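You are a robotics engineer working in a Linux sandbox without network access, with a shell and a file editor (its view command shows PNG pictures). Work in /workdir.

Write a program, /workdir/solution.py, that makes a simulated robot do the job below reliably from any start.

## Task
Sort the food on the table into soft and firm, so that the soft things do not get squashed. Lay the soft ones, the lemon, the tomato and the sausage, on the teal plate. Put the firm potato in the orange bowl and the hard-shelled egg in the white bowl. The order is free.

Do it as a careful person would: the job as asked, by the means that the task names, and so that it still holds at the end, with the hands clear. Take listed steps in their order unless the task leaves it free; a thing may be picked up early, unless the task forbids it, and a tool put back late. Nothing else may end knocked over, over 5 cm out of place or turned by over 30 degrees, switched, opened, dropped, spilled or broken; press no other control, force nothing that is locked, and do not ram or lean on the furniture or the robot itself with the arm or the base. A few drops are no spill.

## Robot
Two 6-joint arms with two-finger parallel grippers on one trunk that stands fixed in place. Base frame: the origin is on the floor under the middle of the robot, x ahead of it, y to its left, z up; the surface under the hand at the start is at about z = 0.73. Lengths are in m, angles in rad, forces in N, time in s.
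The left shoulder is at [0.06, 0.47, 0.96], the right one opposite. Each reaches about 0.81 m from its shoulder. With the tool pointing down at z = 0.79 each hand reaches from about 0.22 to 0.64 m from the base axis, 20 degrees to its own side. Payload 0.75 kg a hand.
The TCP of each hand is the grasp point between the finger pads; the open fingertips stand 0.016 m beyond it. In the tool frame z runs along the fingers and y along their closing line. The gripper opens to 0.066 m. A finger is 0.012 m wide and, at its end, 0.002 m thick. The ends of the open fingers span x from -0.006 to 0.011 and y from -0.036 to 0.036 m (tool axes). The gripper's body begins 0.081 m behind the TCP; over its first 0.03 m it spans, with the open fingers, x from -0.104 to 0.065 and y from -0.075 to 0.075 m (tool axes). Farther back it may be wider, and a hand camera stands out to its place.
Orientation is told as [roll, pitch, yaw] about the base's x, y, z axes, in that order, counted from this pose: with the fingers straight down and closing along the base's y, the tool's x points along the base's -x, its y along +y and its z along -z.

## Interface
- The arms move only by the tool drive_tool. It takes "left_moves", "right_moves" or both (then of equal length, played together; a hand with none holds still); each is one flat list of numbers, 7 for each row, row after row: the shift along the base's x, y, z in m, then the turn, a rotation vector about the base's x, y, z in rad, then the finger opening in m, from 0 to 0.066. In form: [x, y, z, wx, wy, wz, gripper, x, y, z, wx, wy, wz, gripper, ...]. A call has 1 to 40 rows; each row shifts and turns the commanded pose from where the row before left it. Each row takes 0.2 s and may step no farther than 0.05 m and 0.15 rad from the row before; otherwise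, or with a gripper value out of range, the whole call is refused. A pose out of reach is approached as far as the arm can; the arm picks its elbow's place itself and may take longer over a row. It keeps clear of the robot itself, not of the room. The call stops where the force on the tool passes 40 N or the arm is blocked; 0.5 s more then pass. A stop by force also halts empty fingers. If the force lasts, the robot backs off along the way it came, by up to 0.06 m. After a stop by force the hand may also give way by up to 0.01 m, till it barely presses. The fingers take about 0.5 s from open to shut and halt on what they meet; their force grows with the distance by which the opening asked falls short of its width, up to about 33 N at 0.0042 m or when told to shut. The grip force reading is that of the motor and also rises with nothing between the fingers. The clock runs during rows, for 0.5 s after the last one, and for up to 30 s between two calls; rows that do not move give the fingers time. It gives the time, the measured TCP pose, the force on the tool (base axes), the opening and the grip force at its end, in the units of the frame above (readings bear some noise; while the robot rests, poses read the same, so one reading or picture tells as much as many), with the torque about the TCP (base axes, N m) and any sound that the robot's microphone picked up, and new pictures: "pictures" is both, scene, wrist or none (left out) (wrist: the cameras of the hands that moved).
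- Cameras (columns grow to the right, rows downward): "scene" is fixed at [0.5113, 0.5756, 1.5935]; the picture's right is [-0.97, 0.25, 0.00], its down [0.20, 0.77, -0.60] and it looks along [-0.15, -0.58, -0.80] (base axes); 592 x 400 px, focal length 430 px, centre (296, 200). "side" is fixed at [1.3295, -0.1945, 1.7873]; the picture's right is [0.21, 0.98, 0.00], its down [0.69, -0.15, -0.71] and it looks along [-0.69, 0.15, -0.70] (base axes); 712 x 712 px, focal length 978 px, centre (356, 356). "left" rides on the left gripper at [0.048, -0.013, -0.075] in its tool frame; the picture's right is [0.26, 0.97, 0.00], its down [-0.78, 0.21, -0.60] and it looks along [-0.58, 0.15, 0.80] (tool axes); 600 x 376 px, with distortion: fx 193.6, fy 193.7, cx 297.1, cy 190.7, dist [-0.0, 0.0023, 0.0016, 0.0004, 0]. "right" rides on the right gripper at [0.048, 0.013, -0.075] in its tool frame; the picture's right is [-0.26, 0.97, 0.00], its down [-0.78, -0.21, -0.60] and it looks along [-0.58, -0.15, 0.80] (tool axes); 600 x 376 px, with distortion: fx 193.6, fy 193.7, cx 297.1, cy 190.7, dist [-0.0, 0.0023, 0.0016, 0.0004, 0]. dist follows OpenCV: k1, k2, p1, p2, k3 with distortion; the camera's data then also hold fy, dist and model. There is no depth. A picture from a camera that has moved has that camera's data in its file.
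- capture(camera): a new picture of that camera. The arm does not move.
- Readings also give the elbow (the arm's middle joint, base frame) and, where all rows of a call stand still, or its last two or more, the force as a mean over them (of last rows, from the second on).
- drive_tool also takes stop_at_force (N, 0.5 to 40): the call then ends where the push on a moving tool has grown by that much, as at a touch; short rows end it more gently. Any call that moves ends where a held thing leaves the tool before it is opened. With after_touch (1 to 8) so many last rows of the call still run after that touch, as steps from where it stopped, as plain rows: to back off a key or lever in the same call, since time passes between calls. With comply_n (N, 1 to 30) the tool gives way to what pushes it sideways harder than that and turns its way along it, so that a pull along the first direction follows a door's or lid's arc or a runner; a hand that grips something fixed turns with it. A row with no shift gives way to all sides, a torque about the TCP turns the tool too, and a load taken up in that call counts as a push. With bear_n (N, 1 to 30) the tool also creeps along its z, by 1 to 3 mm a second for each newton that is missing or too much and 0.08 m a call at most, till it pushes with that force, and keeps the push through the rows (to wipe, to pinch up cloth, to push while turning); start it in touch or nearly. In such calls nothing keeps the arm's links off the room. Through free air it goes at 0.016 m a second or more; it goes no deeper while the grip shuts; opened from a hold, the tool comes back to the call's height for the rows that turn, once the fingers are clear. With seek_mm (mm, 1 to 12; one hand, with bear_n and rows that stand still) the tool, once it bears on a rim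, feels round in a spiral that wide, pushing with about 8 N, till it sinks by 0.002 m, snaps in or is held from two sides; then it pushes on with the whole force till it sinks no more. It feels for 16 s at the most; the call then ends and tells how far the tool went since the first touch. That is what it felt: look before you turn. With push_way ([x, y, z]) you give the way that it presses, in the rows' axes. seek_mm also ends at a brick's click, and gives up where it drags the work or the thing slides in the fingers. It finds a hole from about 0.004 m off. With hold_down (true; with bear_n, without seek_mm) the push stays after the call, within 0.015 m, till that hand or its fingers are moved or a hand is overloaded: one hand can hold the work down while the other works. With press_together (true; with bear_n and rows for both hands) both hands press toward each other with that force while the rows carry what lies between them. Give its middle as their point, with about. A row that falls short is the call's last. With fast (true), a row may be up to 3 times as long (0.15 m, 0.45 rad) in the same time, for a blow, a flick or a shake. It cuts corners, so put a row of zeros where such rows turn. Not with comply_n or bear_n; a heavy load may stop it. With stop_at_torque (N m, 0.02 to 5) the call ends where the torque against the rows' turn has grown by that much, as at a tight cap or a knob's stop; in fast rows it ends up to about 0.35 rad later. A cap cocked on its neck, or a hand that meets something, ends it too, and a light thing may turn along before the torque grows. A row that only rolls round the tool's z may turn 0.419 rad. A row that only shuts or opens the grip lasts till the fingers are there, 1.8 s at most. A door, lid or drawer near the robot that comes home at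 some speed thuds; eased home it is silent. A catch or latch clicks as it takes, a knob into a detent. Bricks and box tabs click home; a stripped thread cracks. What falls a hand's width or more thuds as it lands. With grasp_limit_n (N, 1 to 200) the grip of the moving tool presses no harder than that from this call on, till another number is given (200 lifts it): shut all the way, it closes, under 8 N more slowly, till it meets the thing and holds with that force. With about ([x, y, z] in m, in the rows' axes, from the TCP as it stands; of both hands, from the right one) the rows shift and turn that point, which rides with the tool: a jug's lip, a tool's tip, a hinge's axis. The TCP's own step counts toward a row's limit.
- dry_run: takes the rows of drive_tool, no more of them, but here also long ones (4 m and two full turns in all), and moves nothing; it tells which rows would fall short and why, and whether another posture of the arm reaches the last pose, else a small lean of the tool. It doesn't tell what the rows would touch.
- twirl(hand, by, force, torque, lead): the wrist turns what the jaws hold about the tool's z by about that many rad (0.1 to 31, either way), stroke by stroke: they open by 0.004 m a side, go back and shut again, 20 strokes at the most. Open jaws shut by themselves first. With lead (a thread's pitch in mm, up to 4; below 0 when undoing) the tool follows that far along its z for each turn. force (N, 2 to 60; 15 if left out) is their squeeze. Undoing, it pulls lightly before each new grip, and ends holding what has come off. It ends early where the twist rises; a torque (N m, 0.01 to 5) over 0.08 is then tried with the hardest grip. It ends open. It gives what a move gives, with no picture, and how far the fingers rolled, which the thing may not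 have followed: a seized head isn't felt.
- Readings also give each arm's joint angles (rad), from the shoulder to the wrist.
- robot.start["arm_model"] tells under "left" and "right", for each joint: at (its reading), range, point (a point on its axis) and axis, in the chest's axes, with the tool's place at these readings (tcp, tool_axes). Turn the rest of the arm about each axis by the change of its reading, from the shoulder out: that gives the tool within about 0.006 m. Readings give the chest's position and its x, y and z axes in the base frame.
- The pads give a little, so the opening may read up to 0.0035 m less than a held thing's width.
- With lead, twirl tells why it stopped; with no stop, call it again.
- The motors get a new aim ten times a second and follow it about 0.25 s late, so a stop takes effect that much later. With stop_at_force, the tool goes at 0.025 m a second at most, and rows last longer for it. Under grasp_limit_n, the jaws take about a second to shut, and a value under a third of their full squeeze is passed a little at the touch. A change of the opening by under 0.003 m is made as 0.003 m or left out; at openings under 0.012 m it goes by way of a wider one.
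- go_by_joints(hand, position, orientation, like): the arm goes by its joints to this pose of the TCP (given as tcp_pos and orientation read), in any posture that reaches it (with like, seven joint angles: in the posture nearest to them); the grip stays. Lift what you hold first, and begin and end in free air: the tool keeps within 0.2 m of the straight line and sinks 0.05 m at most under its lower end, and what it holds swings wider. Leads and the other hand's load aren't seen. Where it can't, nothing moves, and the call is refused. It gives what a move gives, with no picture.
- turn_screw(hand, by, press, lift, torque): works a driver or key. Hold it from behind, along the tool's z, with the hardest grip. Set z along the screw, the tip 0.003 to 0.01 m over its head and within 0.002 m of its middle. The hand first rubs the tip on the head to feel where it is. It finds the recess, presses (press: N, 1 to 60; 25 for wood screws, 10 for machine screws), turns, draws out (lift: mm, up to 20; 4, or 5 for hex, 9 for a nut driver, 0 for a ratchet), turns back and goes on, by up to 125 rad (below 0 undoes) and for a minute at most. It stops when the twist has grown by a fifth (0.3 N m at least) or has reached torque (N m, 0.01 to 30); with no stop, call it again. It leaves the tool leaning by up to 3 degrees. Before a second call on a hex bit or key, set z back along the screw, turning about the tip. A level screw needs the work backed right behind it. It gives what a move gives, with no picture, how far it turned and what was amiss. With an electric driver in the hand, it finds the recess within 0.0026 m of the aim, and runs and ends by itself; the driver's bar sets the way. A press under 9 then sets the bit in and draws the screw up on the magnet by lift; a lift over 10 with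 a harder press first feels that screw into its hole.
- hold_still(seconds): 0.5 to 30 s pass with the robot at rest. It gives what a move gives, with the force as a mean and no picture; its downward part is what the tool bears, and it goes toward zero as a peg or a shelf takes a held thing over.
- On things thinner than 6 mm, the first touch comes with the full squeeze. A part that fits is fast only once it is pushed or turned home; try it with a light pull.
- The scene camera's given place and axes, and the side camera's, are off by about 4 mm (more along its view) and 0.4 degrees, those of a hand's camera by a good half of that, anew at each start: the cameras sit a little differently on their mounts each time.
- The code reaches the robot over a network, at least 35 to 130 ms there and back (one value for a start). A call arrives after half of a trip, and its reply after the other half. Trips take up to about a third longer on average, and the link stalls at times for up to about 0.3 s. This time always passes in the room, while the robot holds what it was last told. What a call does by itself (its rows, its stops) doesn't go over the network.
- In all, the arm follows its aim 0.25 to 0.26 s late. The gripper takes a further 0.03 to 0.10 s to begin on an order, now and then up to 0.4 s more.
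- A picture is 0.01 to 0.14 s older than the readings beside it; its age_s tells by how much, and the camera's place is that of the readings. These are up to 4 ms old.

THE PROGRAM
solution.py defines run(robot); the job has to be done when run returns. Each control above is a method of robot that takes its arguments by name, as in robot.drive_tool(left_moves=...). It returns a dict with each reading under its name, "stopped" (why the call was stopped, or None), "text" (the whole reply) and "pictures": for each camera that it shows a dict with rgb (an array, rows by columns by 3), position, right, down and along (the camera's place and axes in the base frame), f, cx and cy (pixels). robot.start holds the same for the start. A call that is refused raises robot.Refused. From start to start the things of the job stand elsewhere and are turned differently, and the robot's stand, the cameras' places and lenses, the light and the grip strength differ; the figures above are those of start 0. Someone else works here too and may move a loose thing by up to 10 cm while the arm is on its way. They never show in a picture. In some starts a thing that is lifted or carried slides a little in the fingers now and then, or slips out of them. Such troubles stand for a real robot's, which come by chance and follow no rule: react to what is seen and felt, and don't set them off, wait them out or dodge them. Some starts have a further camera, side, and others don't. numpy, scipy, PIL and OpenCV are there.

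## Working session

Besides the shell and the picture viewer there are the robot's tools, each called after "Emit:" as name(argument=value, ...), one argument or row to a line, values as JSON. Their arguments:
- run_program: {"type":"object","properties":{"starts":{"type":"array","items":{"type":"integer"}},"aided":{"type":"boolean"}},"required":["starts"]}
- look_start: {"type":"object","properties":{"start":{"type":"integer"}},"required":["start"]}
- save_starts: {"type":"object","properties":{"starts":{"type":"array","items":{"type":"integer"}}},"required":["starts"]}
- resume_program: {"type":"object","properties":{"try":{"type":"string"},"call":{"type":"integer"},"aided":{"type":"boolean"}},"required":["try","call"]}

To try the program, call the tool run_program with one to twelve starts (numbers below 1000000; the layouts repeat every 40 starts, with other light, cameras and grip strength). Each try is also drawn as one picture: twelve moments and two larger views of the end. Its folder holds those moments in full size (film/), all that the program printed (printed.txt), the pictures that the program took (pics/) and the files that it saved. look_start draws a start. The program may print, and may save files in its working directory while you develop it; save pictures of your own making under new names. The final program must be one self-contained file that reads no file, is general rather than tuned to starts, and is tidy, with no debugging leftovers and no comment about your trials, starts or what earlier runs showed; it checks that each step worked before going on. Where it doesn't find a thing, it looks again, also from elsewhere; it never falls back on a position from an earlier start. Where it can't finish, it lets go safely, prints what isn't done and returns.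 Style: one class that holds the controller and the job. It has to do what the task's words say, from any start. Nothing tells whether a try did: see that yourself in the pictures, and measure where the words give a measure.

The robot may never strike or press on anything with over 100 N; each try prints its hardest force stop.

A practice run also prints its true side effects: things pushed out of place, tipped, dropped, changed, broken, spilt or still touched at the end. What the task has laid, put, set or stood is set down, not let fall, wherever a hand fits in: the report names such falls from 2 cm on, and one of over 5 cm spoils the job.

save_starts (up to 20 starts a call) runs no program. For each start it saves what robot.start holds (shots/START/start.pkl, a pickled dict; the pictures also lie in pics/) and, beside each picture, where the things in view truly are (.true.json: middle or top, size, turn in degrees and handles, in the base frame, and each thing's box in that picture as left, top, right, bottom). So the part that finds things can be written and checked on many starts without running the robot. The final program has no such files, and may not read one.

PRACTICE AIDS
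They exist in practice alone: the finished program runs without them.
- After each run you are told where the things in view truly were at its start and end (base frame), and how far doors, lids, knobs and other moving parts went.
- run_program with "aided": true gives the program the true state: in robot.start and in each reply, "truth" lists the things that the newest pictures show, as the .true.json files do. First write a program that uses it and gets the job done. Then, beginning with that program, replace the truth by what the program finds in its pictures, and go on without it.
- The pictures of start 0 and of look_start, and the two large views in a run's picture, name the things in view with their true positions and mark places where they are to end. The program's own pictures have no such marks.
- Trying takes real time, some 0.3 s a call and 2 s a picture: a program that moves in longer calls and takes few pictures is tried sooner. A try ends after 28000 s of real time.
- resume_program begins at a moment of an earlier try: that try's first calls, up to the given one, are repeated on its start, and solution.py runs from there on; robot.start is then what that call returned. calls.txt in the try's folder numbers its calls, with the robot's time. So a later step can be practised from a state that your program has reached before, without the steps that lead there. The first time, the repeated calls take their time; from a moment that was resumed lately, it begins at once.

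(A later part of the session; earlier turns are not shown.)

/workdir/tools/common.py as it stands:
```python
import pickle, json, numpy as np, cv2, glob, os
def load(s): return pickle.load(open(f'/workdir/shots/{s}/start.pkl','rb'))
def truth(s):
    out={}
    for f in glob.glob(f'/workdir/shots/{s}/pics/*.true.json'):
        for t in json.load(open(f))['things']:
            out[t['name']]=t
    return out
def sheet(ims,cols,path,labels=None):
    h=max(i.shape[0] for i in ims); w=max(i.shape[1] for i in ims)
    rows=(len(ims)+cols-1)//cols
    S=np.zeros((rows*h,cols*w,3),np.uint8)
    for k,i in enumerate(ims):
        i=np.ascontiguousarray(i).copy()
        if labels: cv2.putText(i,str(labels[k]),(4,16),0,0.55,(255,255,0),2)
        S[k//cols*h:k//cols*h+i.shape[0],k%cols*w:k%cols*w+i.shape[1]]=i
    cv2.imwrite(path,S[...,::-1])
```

View /workdir/view/a.png

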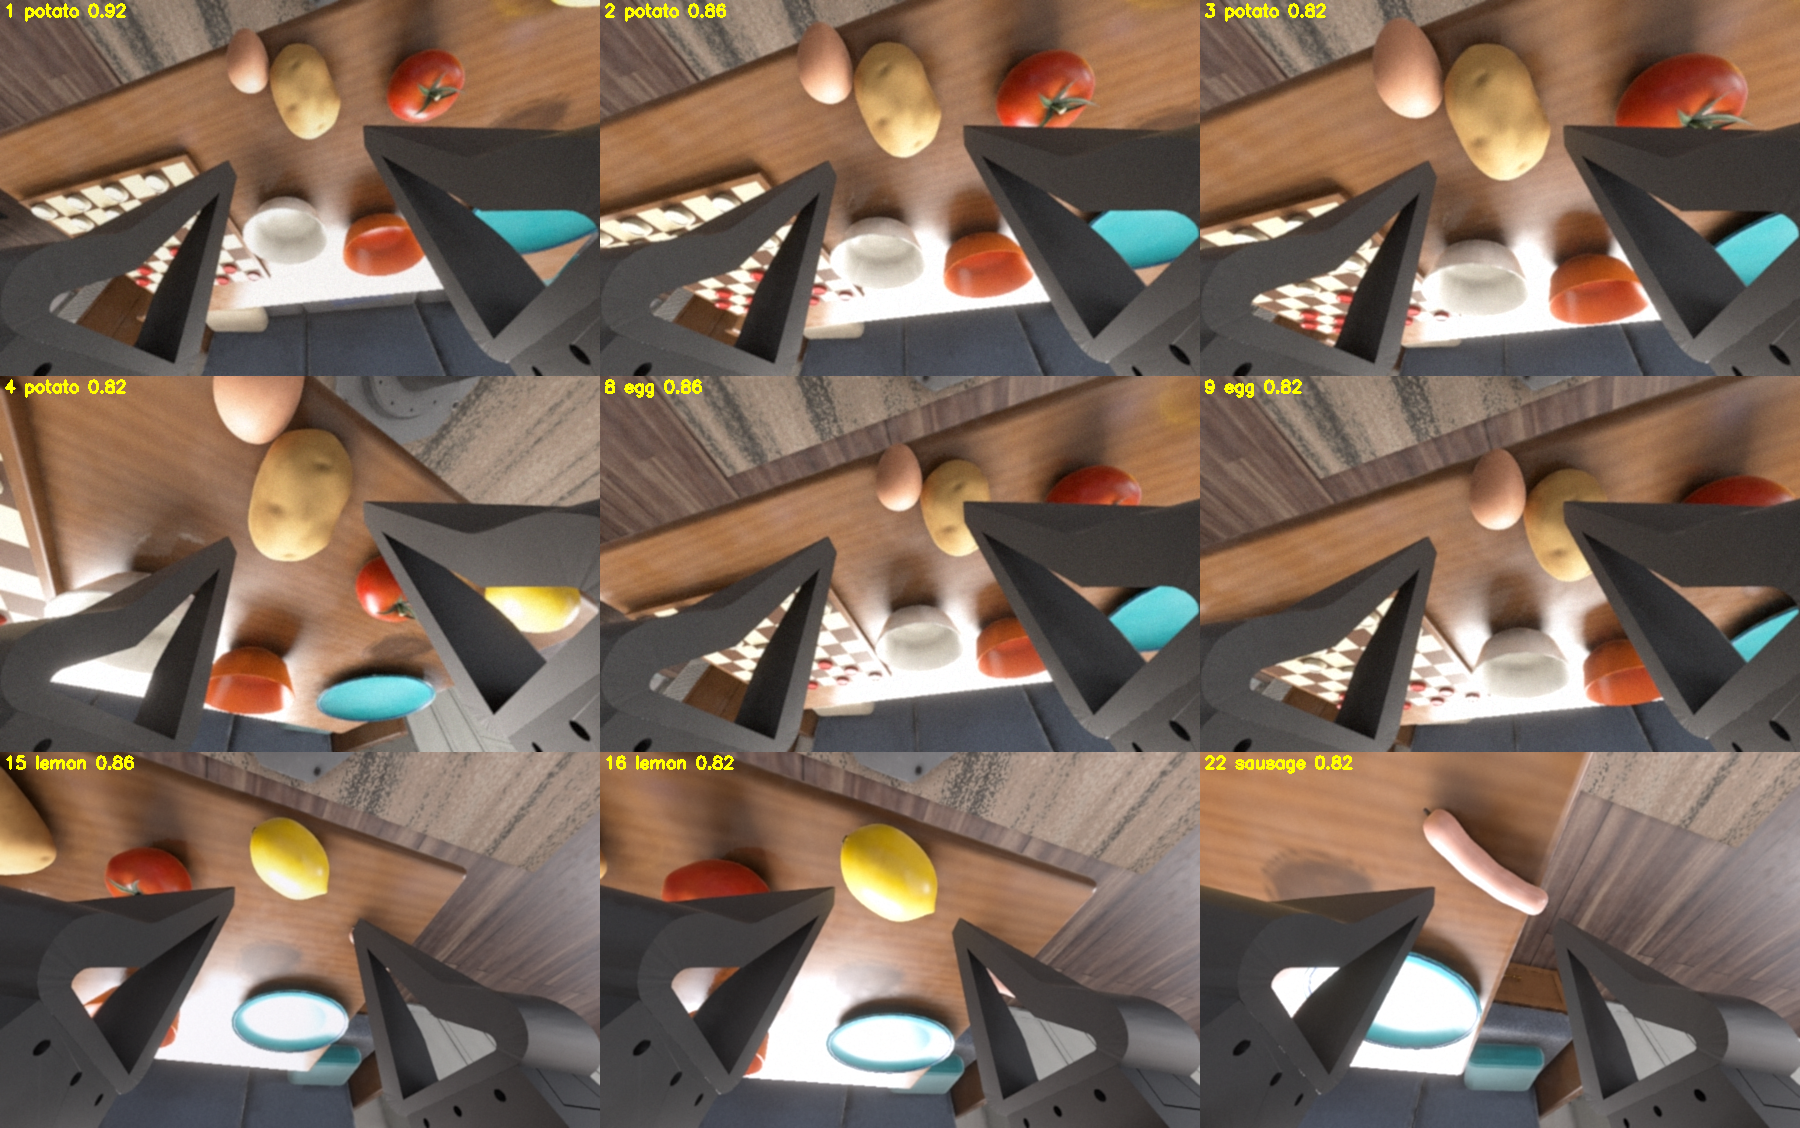

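Emit:
save_starts(
  starts=[40,41,42,43,44,45,46,47,48,49,50,51,52,53,54,55,56,57,58,59],
)

```text
shots/40: start.pkl, pics/000_scene.true.json, pics/000_right.true.json, pics/000_left.true.json, pics/000_side.true.json
shots/41: start.pkl, pics/000_scene.true.json, pics/000_right.true.json, pics/000_left.true.json, pics/000_side.true.json
shots/42: start.pkl, pics/000_scene.true.json, pics/000_right.true.json, pics/000_left.true.json, pics/000_side.true.json
shots/43: start.pkl, pics/000_scene.true.json, pics/000_right.true.json, pics/000_left.true.json, pics/000_side.true.json
shots/44: start.pkl, pics/000_scene.true.json, pics/000_right.true.json, pics/000_left.true.json, pics/000_side.true.json
shots/45: start.pkl, pics/000_scene.true.json, pics/000_right.true.json, pics/000_left.true.json, pics/000_side.true.json
shots/46: start.pkl, pics/000_scene.true.json, pics/000_right.true.json, pics/000_left.true.json, pics/000_side.true.json
shots/47: start.pkl, pics/000_scene.true.json, pics/000_right.true.json, pics/000_left.true.json, pics/000_side.true.json
shots/48: start.pkl, pics/000_scene.true.json, pics/000_right.true.json, pics/000_left.true.json, pics/000_side.true.json
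shots/49: start.pkl, pics/000_scene.true.json, pics/000_right.true.json, pics/000_left.true.json, pics/000_side.true.json
shots/50: start.pkl, pics/000_scene.true.json, pics/000_right.true.json, pics/000_left.true.json, pics/000_side.true.json
shots/51: start.pkl, pics/000_scene.true.json, pics/000_right.true.json, pics/000_left.true.json, pics/000_side.true.json
shots/52: start.pkl, pics/000_scene.true.json, pics/000_right.true.json, pics/000_left.true.json, pics/000_side.true.json
shots/53: start.pkl, pics/000_scene.true.json, pics/000_right.true.json, pics/000_left.true.json, pics/000_side.true.json
shots/54: start.pkl, pics/000_scene.true.json, pics/000_right.true.json, pics/000_left.true.json, pics/000_side.true.json
shots/55: start.pkl, pics/000_scene.true.json, pics/000_right.true.json, pics/000_left.true.json, pics/000_side.true.json
shots/56: start.pkl, pics/000_scene.true.json, pics/000_right.true.json, pics/000_left.true.json, pics/000_side.true.json
shots/57: start.pkl, pics/000_scene.true.json, pics/000_right.true.json, pics/000_left.true.json, pics/000_side.true.json
shots/58: start.pkl, pics/000_scene.true.json, pics/000_right.true.json, pics/000_left.true.json, pics/000_side.true.json
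shots/59: start.pkl, pics/000_scene.true.json, pics/000_right.true.json, pics/000_left.true.json, pics/000_side.true.json
```

Emit:
save_starts(
  starts=[80,81,82,83,84,85,86,87,88,89,90,91,92,93,94,95,96,97,98,99],
)

```text
shots/80: start.pkl, pics/000_scene.true.json, pics/000_right.true.json, pics/000_left.true.json, pics/000_side.true.json
shots/81: start.pkl, pics/000_scene.true.json, pics/000_right.true.json, pics/000_left.true.json, pics/000_side.true.json
shots/82: start.pkl, pics/000_scene.true.json, pics/000_right.true.json, pics/000_left.true.json, pics/000_side.true.json
shots/83: start.pkl, pics/000_scene.true.json, pics/000_right.true.json, pics/000_left.true.json, pics/000_side.true.json
shots/84: start.pkl, pics/000_scene.true.json, pics/000_right.true.json, pics/000_left.true.json, pics/000_side.true.json
shots/85: start.pkl, pics/000_scene.true.json, pics/000_right.true.json, pics/000_left.true.json, pics/000_side.true.json
shots/86: start.pkl, pics/000_scene.true.json, pics/000_right.true.json, pics/000_left.true.json, pics/000_side.true.json
shots/87: start.pkl, pics/000_scene.true.json, pics/000_right.true.json, pics/000_left.true.json, pics/000_side.true.json
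shots/88: start.pkl, pics/000_scene.true.json, pics/000_right.true.json, pics/000_left.true.json, pics/000_side.true.json
shots/89: start.pkl, pics/000_scene.true.json, pics/000_right.true.json, pics/000_left.true.json, pics/000_side.true.json
shots/90: start.pkl, pics/000_scene.true.json, pics/000_right.true.json, pics/000_left.true.json, pics/000_side.true.json
shots/91: start.pkl, pics/000_scene.true.json, pics/000_right.true.json, pics/000_left.true.json, pics/000_side.true.json
shots/92: start.pkl, pics/000_scene.true.json, pics/000_right.true.json, pics/000_left.true.json, pics/000_side.true.json
shots/93: start.pkl, pics/000_scene.true.json, pics/000_right.true.json, pics/000_left.true.json, pics/000_side.true.json
shots/94: start.pkl, pics/000_scene.true.json, pics/000_right.true.json, pics/000_left.true.json, pics/000_side.true.json
shots/95: start.pkl, pics/000_scene.true.json, pics/000_right.true.json, pics/000_left.true.json, pics/000_side.true.json
shots/96: start.pkl, pics/000_scene.true.json, pics/000_right.true.json, pics/000_left.true.json, pics/000_side.true.json
shots/97: start.pkl, pics/000_scene.true.json, pics/000_right.true.json, pics/000_left.true.json, pics/000_side.true.json
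shots/98: start.pkl, pics/000_scene.true.json, pics/000_right.true.json, pics/000_left.true.json, pics/000_side.true.json
shots/99: start.pkl, pics/000_scene.true.json, pics/000_right.true.json, pics/000_left.true.json, pics/000_side.true.json
```

```bash
cd /workdir; cat > /tmp/a.py <<'E'
import sys; sys.path.insert(0,'/workdir/tools')
from common import *
S=list(range(20))+list(range(40,60))+list(range(80,100))
names=['lemon','tomato','sausage','potato','egg','orange melamine bowl','white melamine bowl','teal melamine plate']
print(truth(40)['egg'],truth(0)['egg'],load(40)['pictures']['scene']['position'])
rows={n:[] for n in names+['table']}
ims=[]
for s in S:
    d=load(s)
    for cam in ('scene','side'):
        p=d['pictures'][cam]; im=p['rgb']
        R=np.array([p['right'],p['down'],p['along']])
        g=np.stack(np.meshgrid(np.linspace(.35,.65,40),np.linspace(-.25,.25,40),[.73]),-1).reshape(-1,3)
        c=(g-p['position'])@R.T; u=(p['f']*c[:,:2]/c[:,2:]+[p['cx'],p['cy']]).astype(int)
        ok=(u>=0).all(1)&(u[:,0]<im.shape[1])&(u[:,1]<im.shape[0])
        tab=np.median(im[u[ok,1],u[ok,0]],0); rows['table'].append(tab)
        for t in json.load(open(f'shots/{s}/pics/000_{cam}.true.json'))['things']:
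            if t['name'] in names and 'box' in t:
                l,tp,r,b=t['box']; k=.3 if t['name']!='sausage' else .43
                q=im[int(tp+(b-tp)*k):int(b-(b-tp)*k)+1,int(l+(r-l)*k):int(r-(r-l)*k)+1].reshape(-1,3)
                rows[t['name']].append(np.r_[np.median(q,0),tab])
                if t['name']=='egg':
                    w=int(1.3*max(r-l,b-tp))*2
                    ims.append(cv2.resize(cv2.getRectSubPix(im,(w,w),((l+r)/2,(tp+b)/2)),(110,110),interpolation=cv2.INTER_CUBIC))
sheet(ims,15,'view/a.png')
import colorsys
def hsv(c): h,s,v=colorsys.rgb_to_hsv(*(c/255)); return np.array([(h*360+60)%360-60,s,v])
np.set_printoptions(precision=2,suppress=True,linewidth=200)
for n,v in rows.items():
    H=np.array([hsv(x[:3]) for x in v]); print(n[:8].ljust(8),len(v),'H',np.percentile(H[:,0],[0,5,50,95,100]),'S',np.percentile(H[:,1],[0,5,50,95,100]),'V',np.percentile(H[:,2],[0,5,50,95,100]))
    if n!='table':
        Tb=np.array([hsv(x[3:]) for x in v]); print('      rel  dH',np.percentile(H[:,0]-Tb[:,0],[0,5,50,95,100]),'S/',np.percentile(H[:,1]/Tb[:,1],[0,5,50,95,100]),'V/',np.percentile(H[:,2]/Tb[:,2],[0,5,50,95,100]))
E
python3 /tmp/a.py
```

```text
{'name': 'egg', 'centre': [0.303, -0.247, 0.75], 'size': [0.043, 0.043, 0.057], 'yaw': -104.0, 'tilt': 108, 'foot_top_z': [0.718, 0.781]} {'name': 'egg', 'centre': [0.303, -0.247, 0.75], 'size': [0.043, 0.043, 0.057], 'yaw': -104.0, 'tilt': 108, 'foot_top_z': [0.718, 0.781], 'box': [32, -3, 83, 47]} [0.9469 0.2286 1.6176]
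lemon    120 H [43.64 49.51 59.48 66.21 87.06] S [0.   0.07 0.25 0.64 0.86] V [0.78 0.89 1.   1.   1.  ]
      rel  dH [17.22 20.75 30.49 36.96 43.9 ] S/ [0.01 0.14 0.49 1.42 2.29] V/ [1.16 1.36 1.58 1.93 2.08]
tomato   120 H [10.69 11.49 13.41 16.66 18.02] S [0.55 0.63 0.75 0.83 0.88] V [0.65 0.78 0.94 0.99 1.  ]
      rel  dH [-33.56 -20.9  -14.11 -10.46  -8.84] S/ [1.   1.24 1.47 2.03 2.36] V/ [1.09 1.29 1.48 1.74 1.88]
sausage  120 H [ 0.   10.28 17.03 35.62 60.  ] S [0.   0.07 0.25 0.37 0.42] V [0.62 0.73 0.92 1.   1.  ]
      rel  dH [-37.35 -22.85 -11.13   9.99  32.79] S/ [0.01 0.12 0.52 0.71 0.89] V/ [0.92 1.14 1.47 1.79 1.9 ]
potato   120 H [32.64 35.17 41.86 57.73 60.  ] S [0.08 0.2  0.38 0.51 0.55] V [0.74 0.83 0.97 1.   1.  ]
      rel  dH [ 0.35  4.66 13.69 27.4  32.71] S/ [0.2  0.4  0.76 1.05 1.33] V/ [1.18 1.34 1.53 1.79 1.96]
egg      120 H [ 18.75  21.42  30.43  58.16 195.  ] S [0.01 0.02 0.23 0.44 0.48] V [0.73 0.82 0.99 1.   1.  ]
      rel  dH [-18.6  -11.11   3.01  29.41 165.75] S/ [0.02 0.03 0.45 0.9  1.17] V/ [1.08 1.34 1.56 1.83 1.91]
orange m 120 H [12.81 13.88 19.41 22.6  25.53] S [0.57 0.68 0.84 0.92 0.95] V [0.62 0.73 0.9  1.   1.  ]
      rel  dH [-28.02 -18.59  -8.62  -4.33  -2.74] S/ [1.04 1.38 1.64 2.14 2.51] V/ [1.13 1.19 1.44 1.64 1.73]
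white me 120 H [  0.    15.    42.16 180.6  216.  ] S [0.   0.   0.06 0.17 0.24] V [0.64 0.7  0.9  1.   1.  ]
      rel  dH [-33.63 -13.46  13.96 151.89 187.7 ] S/ [0.   0.01 0.13 0.32 0.41] V/ [0.95 1.2  1.45 1.68 1.76]
teal mel 120 H [173.59 177.76 182.94 187.29 189.04] S [0.36 0.5  0.67 0.72 0.76] V [0.51 0.62 0.76 0.86 0.93]
      rel  dH [138.13 147.15 154.68 159.87 161.94] S/ [0.86 1.01 1.3  1.75 2.21] V/ [0.98 1.04 1.2  1.4  1.72]
table    120 H [22.86 24.4  28.02 34.55 48.75] S [0.34 0.38 0.5  0.57 0.62] V [0.43 0.5  0.62 0.73 0.85]
```

View /workdir/view/a.png

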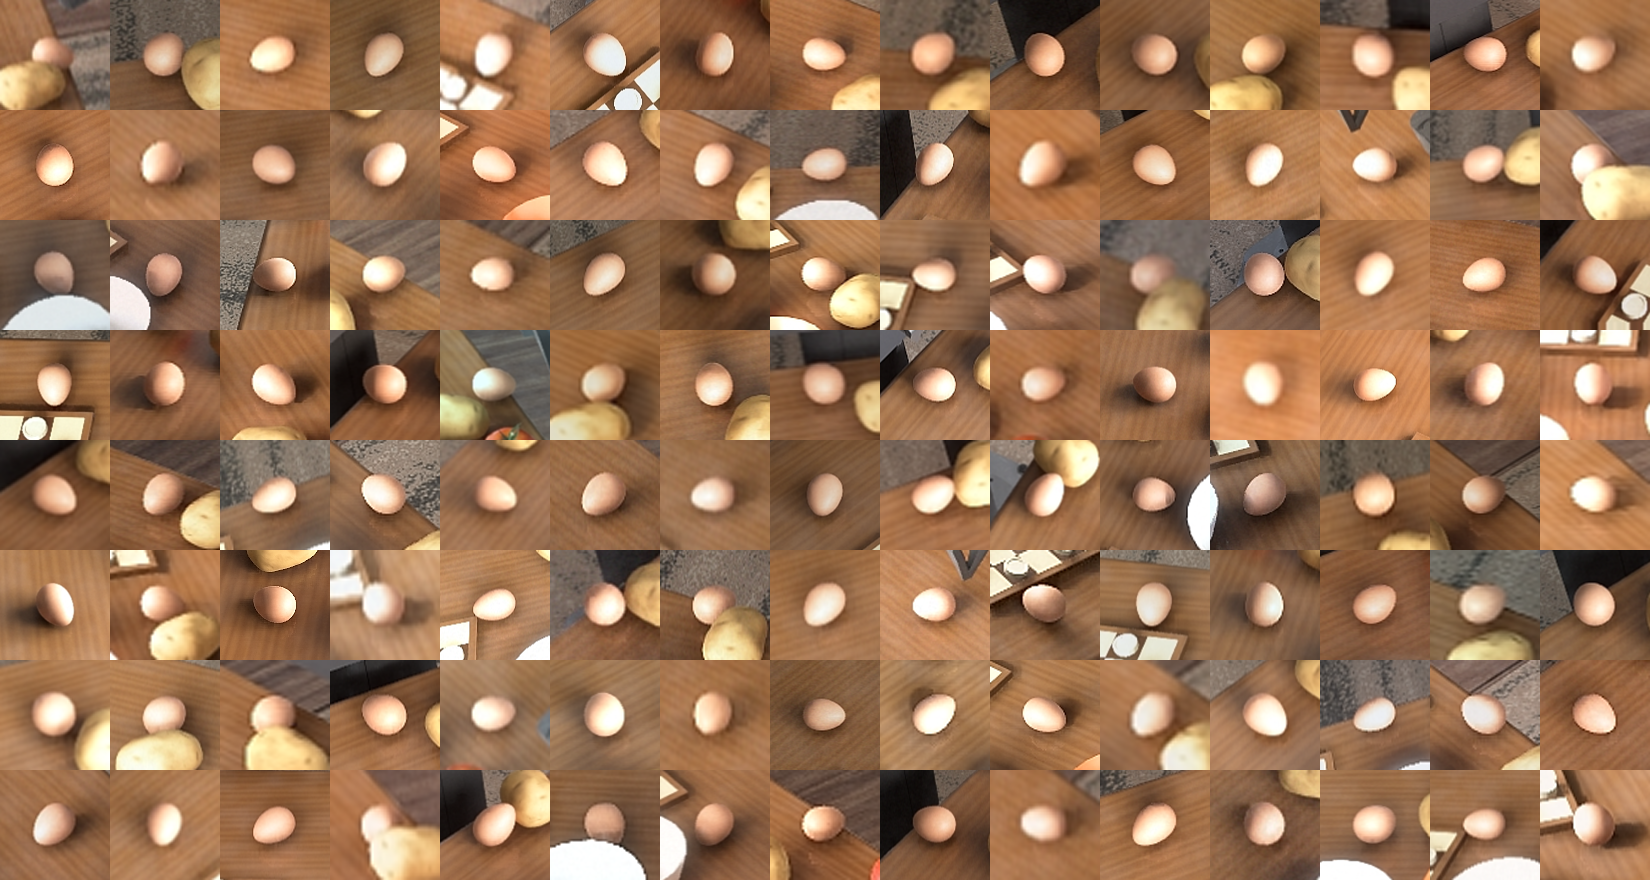

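```bash
cd /workdir; ls runs/002_start0/pics | grep true | head -3; cat > /tmp/a.py <<'E'
import sys; sys.path.insert(0,'/workdir/tools')
from common import *
from scipy.optimize import least_squares
from scipy.spatial.transform import Rotation as Ro
S=list(range(20))+list(range(40,60))+list(range(80,100))
np.set_printoptions(precision=4,suppress=True,linewidth=200)
D={}
for s in S:
    d=load(s)
    for cam in ('scene','side'):
        p=d['pictures'][cam]
        for t in json.load(open(f'shots/{s}/pics/000_{cam}.true.json'))['things']:
            if 'box' in t: D.setdefault(t['name'],[]).append((s,{k:v for k,v in p.items() if k!='rgb'},t))
rng=np.random.default_rng(0); U=rng.normal(size=(3000,3)); U/=np.linalg.norm(U,axis=1)[:,None]
def yaw(t):
    if 'corners' in t:
        c=np.array(t['corners']); d=[c[2]-c[0],c[3]-c[1]]; d=max(d,key=np.linalg.norm); return np.arctan2(d[1],d[0])
    return np.radians(t['yaw'])
for n in ('tomato','lemon','potato','egg'):
    def res(x):
        out=[]
        for s,p,t in D[n]:
            P=(U*x[:3])@Ro.from_euler('z',yaw(t)+x[4]).as_matrix().T+t['centre']
            c=(P-p['position'])@np.array([p['right'],p['down'],p['along']]).T; u=p['f']*c[:,:2]/c[:,2:]
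            l,tp,r,b=t['box']; out+=list(np.ptp(u,axis=0)+x[3]-[r-l,b-tp])
        return np.array(out)
    best=min((least_squares(res,[.035,.028,.026,0,a],loss='soft_l1',diff_step=1e-3,x_scale=[.01,.01,.01,1,1]) for a in(.01,1.5)),key=lambda r:r.cost)
    print(n,best.x[:3]*2,best.x[3:],np.std(best.fun))
for s in range(8): print(truth(s)['lemon']['corners'],truth(s)['sausage']['corners'])
E
python3 /tmp/a.py
```

```text
tomato [0.0663 0.067  0.0679] [-0.1324  1.3633] 0.7832436466053629
lemon [0.0583 0.083  0.0568] [0.0788 1.5501] 0.9665184641099962
potato [0.0958 0.0714 0.0576] [-0.3322 -0.1424] 1.4732913862709813
egg [0.0564 0.0436 0.0428] [-0.2109  1.5809] 1.3784136164842329
[[0.302, 0.01, 0.758], [0.341, 0.028, 0.76], [0.336, 0.088, 0.759], [0.293, 0.059, 0.756]] [[0.394, 0.146, 0.741], [0.431, 0.249, 0.744], [0.413, 0.251, 0.742], [0.378, 0.145, 0.741]]
[[0.4, 0.041, 0.76], [0.461, 0.041, 0.759], [0.435, 0.087, 0.756], [0.385, 0.08, 0.758]] [[0.437, 0.17, 0.744], [0.451, 0.181, 0.742], [0.401, 0.281, 0.741], [0.391, 0.269, 0.741]]
[[0.297, 0.17, 0.76], [0.356, 0.158, 0.759], [0.34, 0.208, 0.756], [0.29, 0.212, 0.758]] [[0.456, 0.29, 0.744], [0.452, 0.308, 0.742], [0.34, 0.307, 0.741], [0.342, 0.298, 0.744]]
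[[0.484, 0.317, 0.759], [0.499, 0.367, 0.756], [0.461, 0.399, 0.758], [0.442, 0.36, 0.76]] [[0.368, 0.332, 0.744], [0.371, 0.35, 0.742], [0.278, 0.396, 0.743], [0.266, 0.383, 0.744]]
[[0.35, 0.068, 0.756], [0.384, 0.104, 0.758], [0.342, 0.125, 0.757], [0.301, 0.088, 0.759]] [[0.258, 0.179, 0.742], [0.347, 0.232, 0.743], [0.343, 0.249, 0.744], [0.245, 0.191, 0.744]]
[[0.282, -0.008, 0.758], [0.322, 0.005, 0.76], [0.324, 0.066, 0.759], [0.277, 0.042, 0.756]] [[0.293, 0.125, 0.741], [0.392, 0.171, 0.744], [0.381, 0.185, 0.742], [0.281, 0.135, 0.741]]
[[0.31, 0.193, 0.756], [0.319, 0.242, 0.758], [0.272, 0.237, 0.757], [0.258, 0.183, 0.759]] [[0.342, 0.317, 0.741], [0.337, 0.332, 0.741], [0.228, 0.341, 0.744], [0.231, 0.323, 0.742]]
[[0.403, 0.034, 0.756], [0.425, 0.079, 0.758], [0.383, 0.088, 0.76], [0.351, 0.037, 0.759]] [[0.394, 0.185, 0.744], [0.409, 0.196, 0.742], [0.363, 0.297, 0.741], [0.354, 0.292, 0.744]]
```

```bash
cd /workdir; python3 - <<'E'
import pickle
L=pickle.load(open('runs/002_start0/log.pkl','rb'))
for k in (26,27): print([l for l in L[k][2]['text'].split('\n') if not l.startswith(('left_','right_','chest','t:'))])
E
cat > solution.py <<'E'
import numpy as np
from scipy.spatial.transform import Rotation as Ro
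R0=np.diag([-1.,1,-1])
def rot(rpy): return Ro.from_euler('xyz',rpy).as_matrix()@R0
def run(robot):
    s=robot.start
    first=True
    for h,sh in(('left',np.array([.06,.47,.96])),):
        p0=np.array(s[h+'_tcp_pos']);Ra=rot(s[h+'_orientation'])
        for az in (-.8,-.2):
          for z in (.76,.86,.96):
            for tilt in (0,.35,.7):
                out=[]
                for wr in (.56,.57,.58,.59,.60,.605):
                    R=rot([0,-tilt,az]); zt=R[:,2]
                    wz=z-.2*zt[2]-.96
                    r=np.sqrt(wr**2-wz**2)+.2*np.sin(tilt)
                    p=np.array([.06+r*np.cos(az),.47+r*np.sin(az),z])
                    d=robot.dry_run(left_moves=list(p-p0)+list(Ro.from_matrix(R@Ra.T).as_rotvec())+[.066])
                    if first or (wr==.605 and z==.76 and tilt==0): print({k:v for k,v in d.items()}); first=False
                    out.append(f"{wr}:{len(d['text'])}")
                print(az,z,tilt,out)
    for p,yaw in (([.15,.25,1.1],-1.2),([.2,.3,1.05],0),([.2,.3,1.05],-.8),([.17,.25,1.0],0),([.25,.3,.76],0),([.22,.4,.76],0),([.25,.45,.76],1.5)):
        d=robot.dry_run(left_moves=list(np.array(p)-p0)+list(Ro.from_matrix(rot([0,0,yaw])@Ra.T).as_rotvec())+[.066]); print(p,yaw,d['text'])
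E
```

```text
['left hand out of reach, approached as far as the arm can: row 8 (row 8: the arm is stretched; short by 0.008 m and 0.0 rad)', "left joints allow a turn about the tool's z of: [4.014, -1.92]"]
["left joints allow a turn about the tool's z of: [4.014, -1.92]"]
```

Emit:
run_program(
  starts=[0],
  aided=true,
)

```text
start 0: the program ran to its end; ended at 5 s after 115 calls; force stops 0; side effects: none; picture: runs/005_start0/film.png
truly, at the start (base frame, m): lemon middle [0.318, 0.046, 0.758]; teal melamine plate middle [0.617, 0.123, 0.74], turned -102.0 degrees; tomato middle [0.375, -0.079, 0.756]; sausage middle [0.408, 0.198, 0.742]; potato middle [0.348, -0.199, 0.756], turned 14.0 degrees; orange melamine bowl middle [0.612, -0.132, 0.758], turned -1.0 degrees; egg middle [0.303, -0.247, 0.75], turned -104.0 degrees; white melamine bowl middle [0.538, -0.28, 0.758], turned 180.0 degrees; cream checker middle [0.448, -0.41, 0.746], turned -168.0 degrees; cream checker middle [0.408, -0.45, 0.746], turned -118.0 degrees; cream checker middle [0.488, -0.45, 0.746], turned -171.0 degrees; cream checker middle [0.408, -0.53, 0.746], turned -119.0 degrees; red checker middle [0.648, -0.45, 0.746], turned -135.0 degrees; red checker middle [0.608, -0.49, 0.746], turned -108.0 degrees; red checker middle [0.688, -0.41, 0.746], turned -107.0 degrees; cream checker middle [0.448, -0.57, 0.746], turned -177.0 degrees
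truly, at the end (base frame, m): lemon middle [0.318, 0.046, 0.758]; teal melamine plate middle [0.617, 0.123, 0.74], turned -102.0 degrees; tomato middle [0.375, -0.079, 0.756]; sausage middle [0.408, 0.198, 0.742]; potato middle [0.348, -0.199, 0.756], turned 14.0 degrees; orange melamine bowl middle [0.612, -0.132, 0.758], turned -1.0 degrees; egg middle [0.303, -0.247, 0.75], turned -104.0 degrees; white melamine bowl middle [0.538, -0.28, 0.758], turned 180.0 degrees; cream checker middle [0.448, -0.41, 0.746], turned -168.0 degrees; cream checker middle [0.408, -0.45, 0.746], turned -118.0 degrees; cream checker middle [0.488, -0.45, 0.746], turned -171.0 degrees; cream checker middle [0.408, -0.53, 0.746], turned -119.0 degrees; red checker middle [0.648, -0.45, 0.746], turned -135.0 degrees; red checker middle [0.608, -0.49, 0.746], turned -108.0 degrees; red checker middle [0.688, -0.41, 0.746], turned -107.0 degrees; cream checker middle [0.448, -0.57, 0.746], turned -177.0 degrees
.786]}, {'name': 'egg', 'centre': [0.303, -0.247, 0.75], 'size': [0.043, 0.043, 0.057], 'yaw': -104.0, 'tilt': 108, 'foot_top_z': [0.718, 0.781]}, {'name': 'white melamine bowl', 'centre': [0.538, -0.28, 0.758], 'size': [0.136, 0.133, 0.056], 'yaw': 180.0, 'tilt': 0, 'foot_top_z': [0.73, 0.786]}, {'name': 'cream checker', 'centre': [0.448, -0.41, 0.746], 'size': [0.03, 0.029, 0.008], 'yaw': -168.0, 'tilt': 0, 'foot_top_z': [0.742, 0.75]}, {'name': 'cream checker', 'centre': [0.408, -0.45, 0.746], 'size': [0.03, 0.029, 0.008], 'yaw': -118.0, 'tilt': 0, 'foot_top_z': [0.742, 0.75]}, {'name': 'cream checker', 'centre': [0.488, -0.45, 0.746], 'size': [0.03, 0.029, 0.008], 'yaw': -171.0, 'tilt': 0, 'foot_top_z': [0.742, 0.75]}, {'name': 'cream checker', 'centre': [0.408, -0.53, 0.746],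 'size': [0.03, 0.029, 0.008], 'yaw': -119.0, 'tilt': 0, 'foot_top_z': [0.742, 0.75]}, {'name': 'red checker', 'centre': [0.648, -0.45, 0.746], 'size': [0.03, 0.029, 0.008], 'yaw': -135.0, 'tilt': 0, 'foot_top_z': [0.742, 0.75]}, {'name': 'red checker', 'centre': [0.608, -0.49, 0.746], 'size': [0.03, 0.029, 0.008], 'yaw': -108.0, 'tilt': 0, 'foot_top_z': [0.742, 0.75]}, {'name': 'red checker', 'centre': [0.688, -0.41, 0.746], 'size': [0.03, 0.029, 0.008], 'yaw': -107.0, 'tilt': 0, 'foot_top_z': [0.742, 0.75]}, {'name': 'cream checker', 'centre': [0.448, -0.57, 0.746], 'size': [0.03, 0.029, 0.008], 'yaw': -177.0, 'tilt': 0, 'foot_top_z': [0.742, 0.75]}], 'pictures': {}}
-0.2 0.76 0 ['0.56:21', '0.57:21', '0.58:21', '0.59:21', '0.6:21', '0.605:243']
-0.2 0.76 0.35 ['0.56:21', '0.57:21', '0.58:21', '0.59:21', '0.6:21', '0.605:243']
-0.2 0.76 0.7 ['0.56:21', '0.57:21', '0.58:21', '0.59:21', '0.6:244', '0.605:245']
-0.2 0.86 0 ['0.56:21', '0.57:21', '0.58:21', '0.59:21', '0.6:21', '0.605:21']
-0.2 0.86 0.35 ['0.56:21', '0.57:21', '0.58:21', '0.59:21', '0.6:21', '0.605:21']
-0.2 0.86 0.7 ['0.56:21', '0.57:21', '0.58:21', '0.59:21', '0.6:21', '0.605:21']
-0.2 0.96 0 ['0.56:21', '0.57:21', '0.58:21', '0.59:21', '0.6:21', '0.605:21']
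-0.2 0.96 0.35 ['0.56:21', '0.57:21', '0.58:21', '0.59:21', '0.6:21', '0.605:21']
-0.2 0.96 0.7 ['0.56:21', '0.57:21', '0.58:21', '0.59:21', '0.6:21', '0.605:21']
[0.15, 0.25, 1.1] -1.2 every row is in reach
[0.2, 0.3, 1.05] 0 every row is in reach
[0.2, 0.3, 1.05] -0.8 every row is in reach
[0.17, 0.25, 1.0] 0 every row is in reach
[0.25, 0.3, 0.76] 0 every row is in reach
[0.22, 0.4, 0.76] 0 every row is in reach
[0.25, 0.45, 0.76] 1.5 every row is in reach
```

```bash
cd /workdir; grep -o "^{'stopped[^}]*}" runs/005_start0/printed.txt | cut -c1-420; grep -E '^-0' runs/005_start0/printed.txt | head -9
```

```text
{'stopped': None, 'text': 'every row is in reach', 'every row is in reach': '', 'truth': [{'name': 'lemon', 'centre': [0.318, 0.046, 0.758], 'corners': [[0.302, 0.01, 0.758], [0.341, 0.028, 0.76], [0.336, 0.088, 0.759], [0.293, 0.059, 0.756]], 'top_z': 0.787}
{'stopped': None, 'text': 'every row is in reach', 'every row is in reach': '', 'truth': [{'name': 'lemon', 'centre': [0.318, 0.046, 0.758], 'corners': [[0.302, 0.01, 0.758], [0.341, 0.028, 0.76], [0.336, 0.088, 0.759], [0.293, 0.059, 0.756]], 'top_z': 0.787}
{'stopped': None, 'text': 'left hand would fall short: row 1 (row 1: joint 2 at its end (1 is at the shoulder); short by 0.005 m and 0.0 rad; no clear posture reaches the last pose from here; it does with the tool turned by [-0.052, -0.262, 0.0] rad about the base axes)', 'left hand would fall short': 'row 1 (row 1: joint 2 at its end (1 is at the shoulder); short by 0.005 m and 0.0 rad; no clear posture reaches the 
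-0.8 0.76 0 ['0.56:21', '0.57:21', '0.58:21', '0.59:21', '0.6:21', '0.605:21']
-0.8 0.76 0.35 ['0.56:21', '0.57:21', '0.58:21', '0.59:21', '0.6:21', '0.605:245']
-0.8 0.76 0.7 ['0.56:21', '0.57:21', '0.58:21', '0.59:21', '0.6:245', '0.605:245']
-0.8 0.86 0 ['0.56:21', '0.57:21', '0.58:21', '0.59:21', '0.6:21', '0.605:21']
-0.8 0.86 0.35 ['0.56:21', '0.57:21', '0.58:21', '0.59:21', '0.6:21', '0.605:21']
-0.8 0.86 0.7 ['0.56:21', '0.57:21', '0.58:21', '0.59:21', '0.6:21', '0.605:21']
-0.8 0.96 0 ['0.56:21', '0.57:21', '0.58:21', '0.59:21', '0.6:21', '0.605:21']
-0.8 0.96 0.35 ['0.56:21', '0.57:21', '0.58:21', '0.59:21', '0.6:21', '0.605:21']
-0.8 0.96 0.7 ['0.56:21', '0.57:21', '0.58:21', '0.59:21', '0.6:21', '0.605:21']
```

```bash
cd /workdir; cat > solution.py <<'E'
import numpy as np, pickle
from scipy.spatial.transform import Rotation as Ro
R0=np.diag([-1.,1,-1])
def rot(rpy): return Ro.from_euler('xyz',rpy).as_matrix()@R0
class X:
    def __init__(s,robot):
        s.r=robot; s.log=[]; s.last=robot.start
        s.cmd={h:(np.array(robot.start[h+'_tcp_pos']),rot(robot.start[h+'_orientation'])) for h in('left','right')}
        s.g={'left':.066,'right':.066}; s.log.append(('start',None,robot.start))
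    def go(s,h,p,R,g=None,pics='none',step=.03,tag='',hold=0,**kw):
        p0,Ra=s.cmd[h]; p=np.array(p,float)
        w=Ro.from_matrix(R@Ra.T).as_rotvec()
        n=int(max(1,np.ceil(np.linalg.norm(p-p0)/step),np.ceil(np.linalg.norm(w)/.12)))
        if g is not None: s.g[h]=g
        rows=(list((p-p0)/n)+list(w/n)+[s.g[h]])*n+([0]*6+[s.g[h]])*hold
        r=s.r.drive_tool(**{h+'_moves':[float(x) for x in rows]},pictures=pics,**kw)
        s.cmd[h]=(p,R); s.last=r; s.log.append((tag,(h,p,R),r))
        return r
def run(robot):
    x=X(robot); h='right'
    p=np.array([.35,-.18,.86]); R=rot([0,0,.785])
    x.go(h,p,R,tag='init'); x.go(h,p,R,tag='wait',hold=5); x.go(h,p,R,tag='wait',hold=20)
    a=np.array([.707,.707,0]); b=np.array([-.707,.707,0]); z=np.array([0,0,1.])
    for tag,d,st in(('tan',b,.001),('rad',a,.001),('z',z,.003)):
        for k in list(range(1,9))+list(range(7,-9,-1))+list(range(-7,1)):
            x.go(h,p+d*st*k,R,tag=tag)
    rng=np.random.default_rng(0)
    for k in range(60):
        x.go(h,p+rng.normal(size=3)*.008,Ro.from_rotvec(rng.normal(size=3)*.02).as_matrix()@R,tag='rand',hold=k%2*2)
    pickle.dump(x.log,open('log.pkl','wb'))
E
```

```text
(no output)
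```

Emit:
run_program(
  starts=[0,1],
)

```text
start 0: the program ran to its end; ended at 138 s after 159 calls; force stops 0; side effects: none; picture: runs/006_start0/film.png
truly, at the start (base frame, m): lemon middle [0.318, 0.046, 0.758]; teal melamine plate middle [0.617, 0.123, 0.74], turned -102.0 degrees; tomato middle [0.375, -0.079, 0.756]; sausage middle [0.408, 0.198, 0.742]; potato middle [0.348, -0.199, 0.756], turned 14.0 degrees; orange melamine bowl middle [0.612, -0.132, 0.758], turned -1.0 degrees; egg middle [0.303, -0.247, 0.75], turned -104.0 degrees; white melamine bowl middle [0.538, -0.28, 0.758], turned 180.0 degrees; cream checker middle [0.448, -0.41, 0.746], turned -168.0 degrees; cream checker middle [0.408, -0.45, 0.746], turned -118.0 degrees; cream checker middle [0.488, -0.45, 0.746], turned -171.0 degrees; cream checker middle [0.408, -0.53, 0.746], turned -119.0 degrees; red checker middle [0.648, -0.45, 0.746], turned -135.0 degrees; red checker middle [0.608, -0.49, 0.746], turned -108.0 degrees; red checker middle [0.688, -0.41, 0.746], turned -107.0 degrees; cream checker middle [0.448, -0.57, 0.746], turned -177.0 degrees
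truly, at the end (base frame, m): lemon middle [0.318, 0.046, 0.758]; teal melamine plate middle [0.617, 0.123, 0.74], turned -102.0 degrees; tomato middle [0.375, -0.079, 0.756]; sausage middle [0.408, 0.198, 0.742]; potato middle [0.348, -0.199, 0.756], turned 14.0 degrees; orange melamine bowl middle [0.612, -0.132, 0.758], turned -1.0 degrees; egg middle [0.303, -0.247, 0.75], turned -104.0 degrees; white melamine bowl middle [0.538, -0.28, 0.758], turned 180.0 degrees; cream checker middle [0.448, -0.41, 0.746], turned -168.0 degrees; cream checker middle [0.408, -0.45, 0.746], turned -118.0 degrees; cream checker middle [0.488, -0.45, 0.746], turned -171.0 degrees; cream checker middle [0.408, -0.53, 0.746], turned -119.0 degrees; red checker middle [0.648, -0.45, 0.746], turned -135.0 degrees; red checker middle [0.608, -0.49, 0.746], turned -108.0 degrees; cream checker middle [0.448, -0.57, 0.746], turned -177.0 degrees; red checker middle [0.688, -0.41, 0.746], turned -107.0 degrees

start 1: the program ran to its end; ended at 143 s after 159 calls; force stops 0; side effects: none; picture: runs/006_start1/film.png
truly, at the start (base frame, m): lemon middle [0.419, 0.062, 0.758]; teal melamine plate middle [0.621, 0.2, 0.74], turned 1.0 degrees; tomato middle [0.3, 0.041, 0.756]; sausage middle [0.418, 0.223, 0.742]; potato middle [0.333, -0.067, 0.756], turned -78.0 degrees; orange melamine bowl middle [0.615, -0.042, 0.758], turned -51.0 degrees; egg middle [0.306, -0.33, 0.749], turned 44.0 degrees; white melamine bowl middle [0.583, -0.23, 0.758], turned -180.0 degrees; cream checker middle [0.493, -0.36, 0.746], turned -168.0 degrees; cream checker middle [0.453, -0.4, 0.746], turned -118.0 degrees; cream checker middle [0.533, -0.4, 0.746], turned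 -171.0 degrees; cream checker middle [0.453, -0.48, 0.746], turned -119.0 degrees
truly, at the end (base frame, m): lemon middle [0.419, 0.062, 0.758]; teal melamine plate middle [0.621, 0.2, 0.74], turned 1.0 degrees; tomato middle [0.3, 0.041, 0.756]; sausage middle [0.418, 0.223, 0.742]; potato middle [0.333, -0.067, 0.756], turned -78.0 degrees; orange melamine bowl middle [0.615, -0.042, 0.758], turned -51.0 degrees; egg middle [0.306, -0.33, 0.749], turned 44.0 degrees; white melamine bowl middle [0.583, -0.23, 0.758], turned -180.0 degrees; cream checker middle [0.493, -0.36, 0.746], turned -168.0 degrees; cream checker middle [0.453, -0.4, 0.746], turned -118.0 degrees; cream checker middle [0.533, -0.4, 0.746], turned -171.0 degrees; cream checker middle [0.453, -0.48, 0.746], turned -119.0 degrees; cream checker middle [0.493, -0.52, 0.746], turned -177.0 degrees; cream checker middle [0.453, -0.56, 0.746], turned -100.0 degrees; red checker middle [0.653, -0.44, 0.746], turned -108.0 degrees; red checker middle [0.613, -0.48, 0.746], turned -106.0 degrees
```

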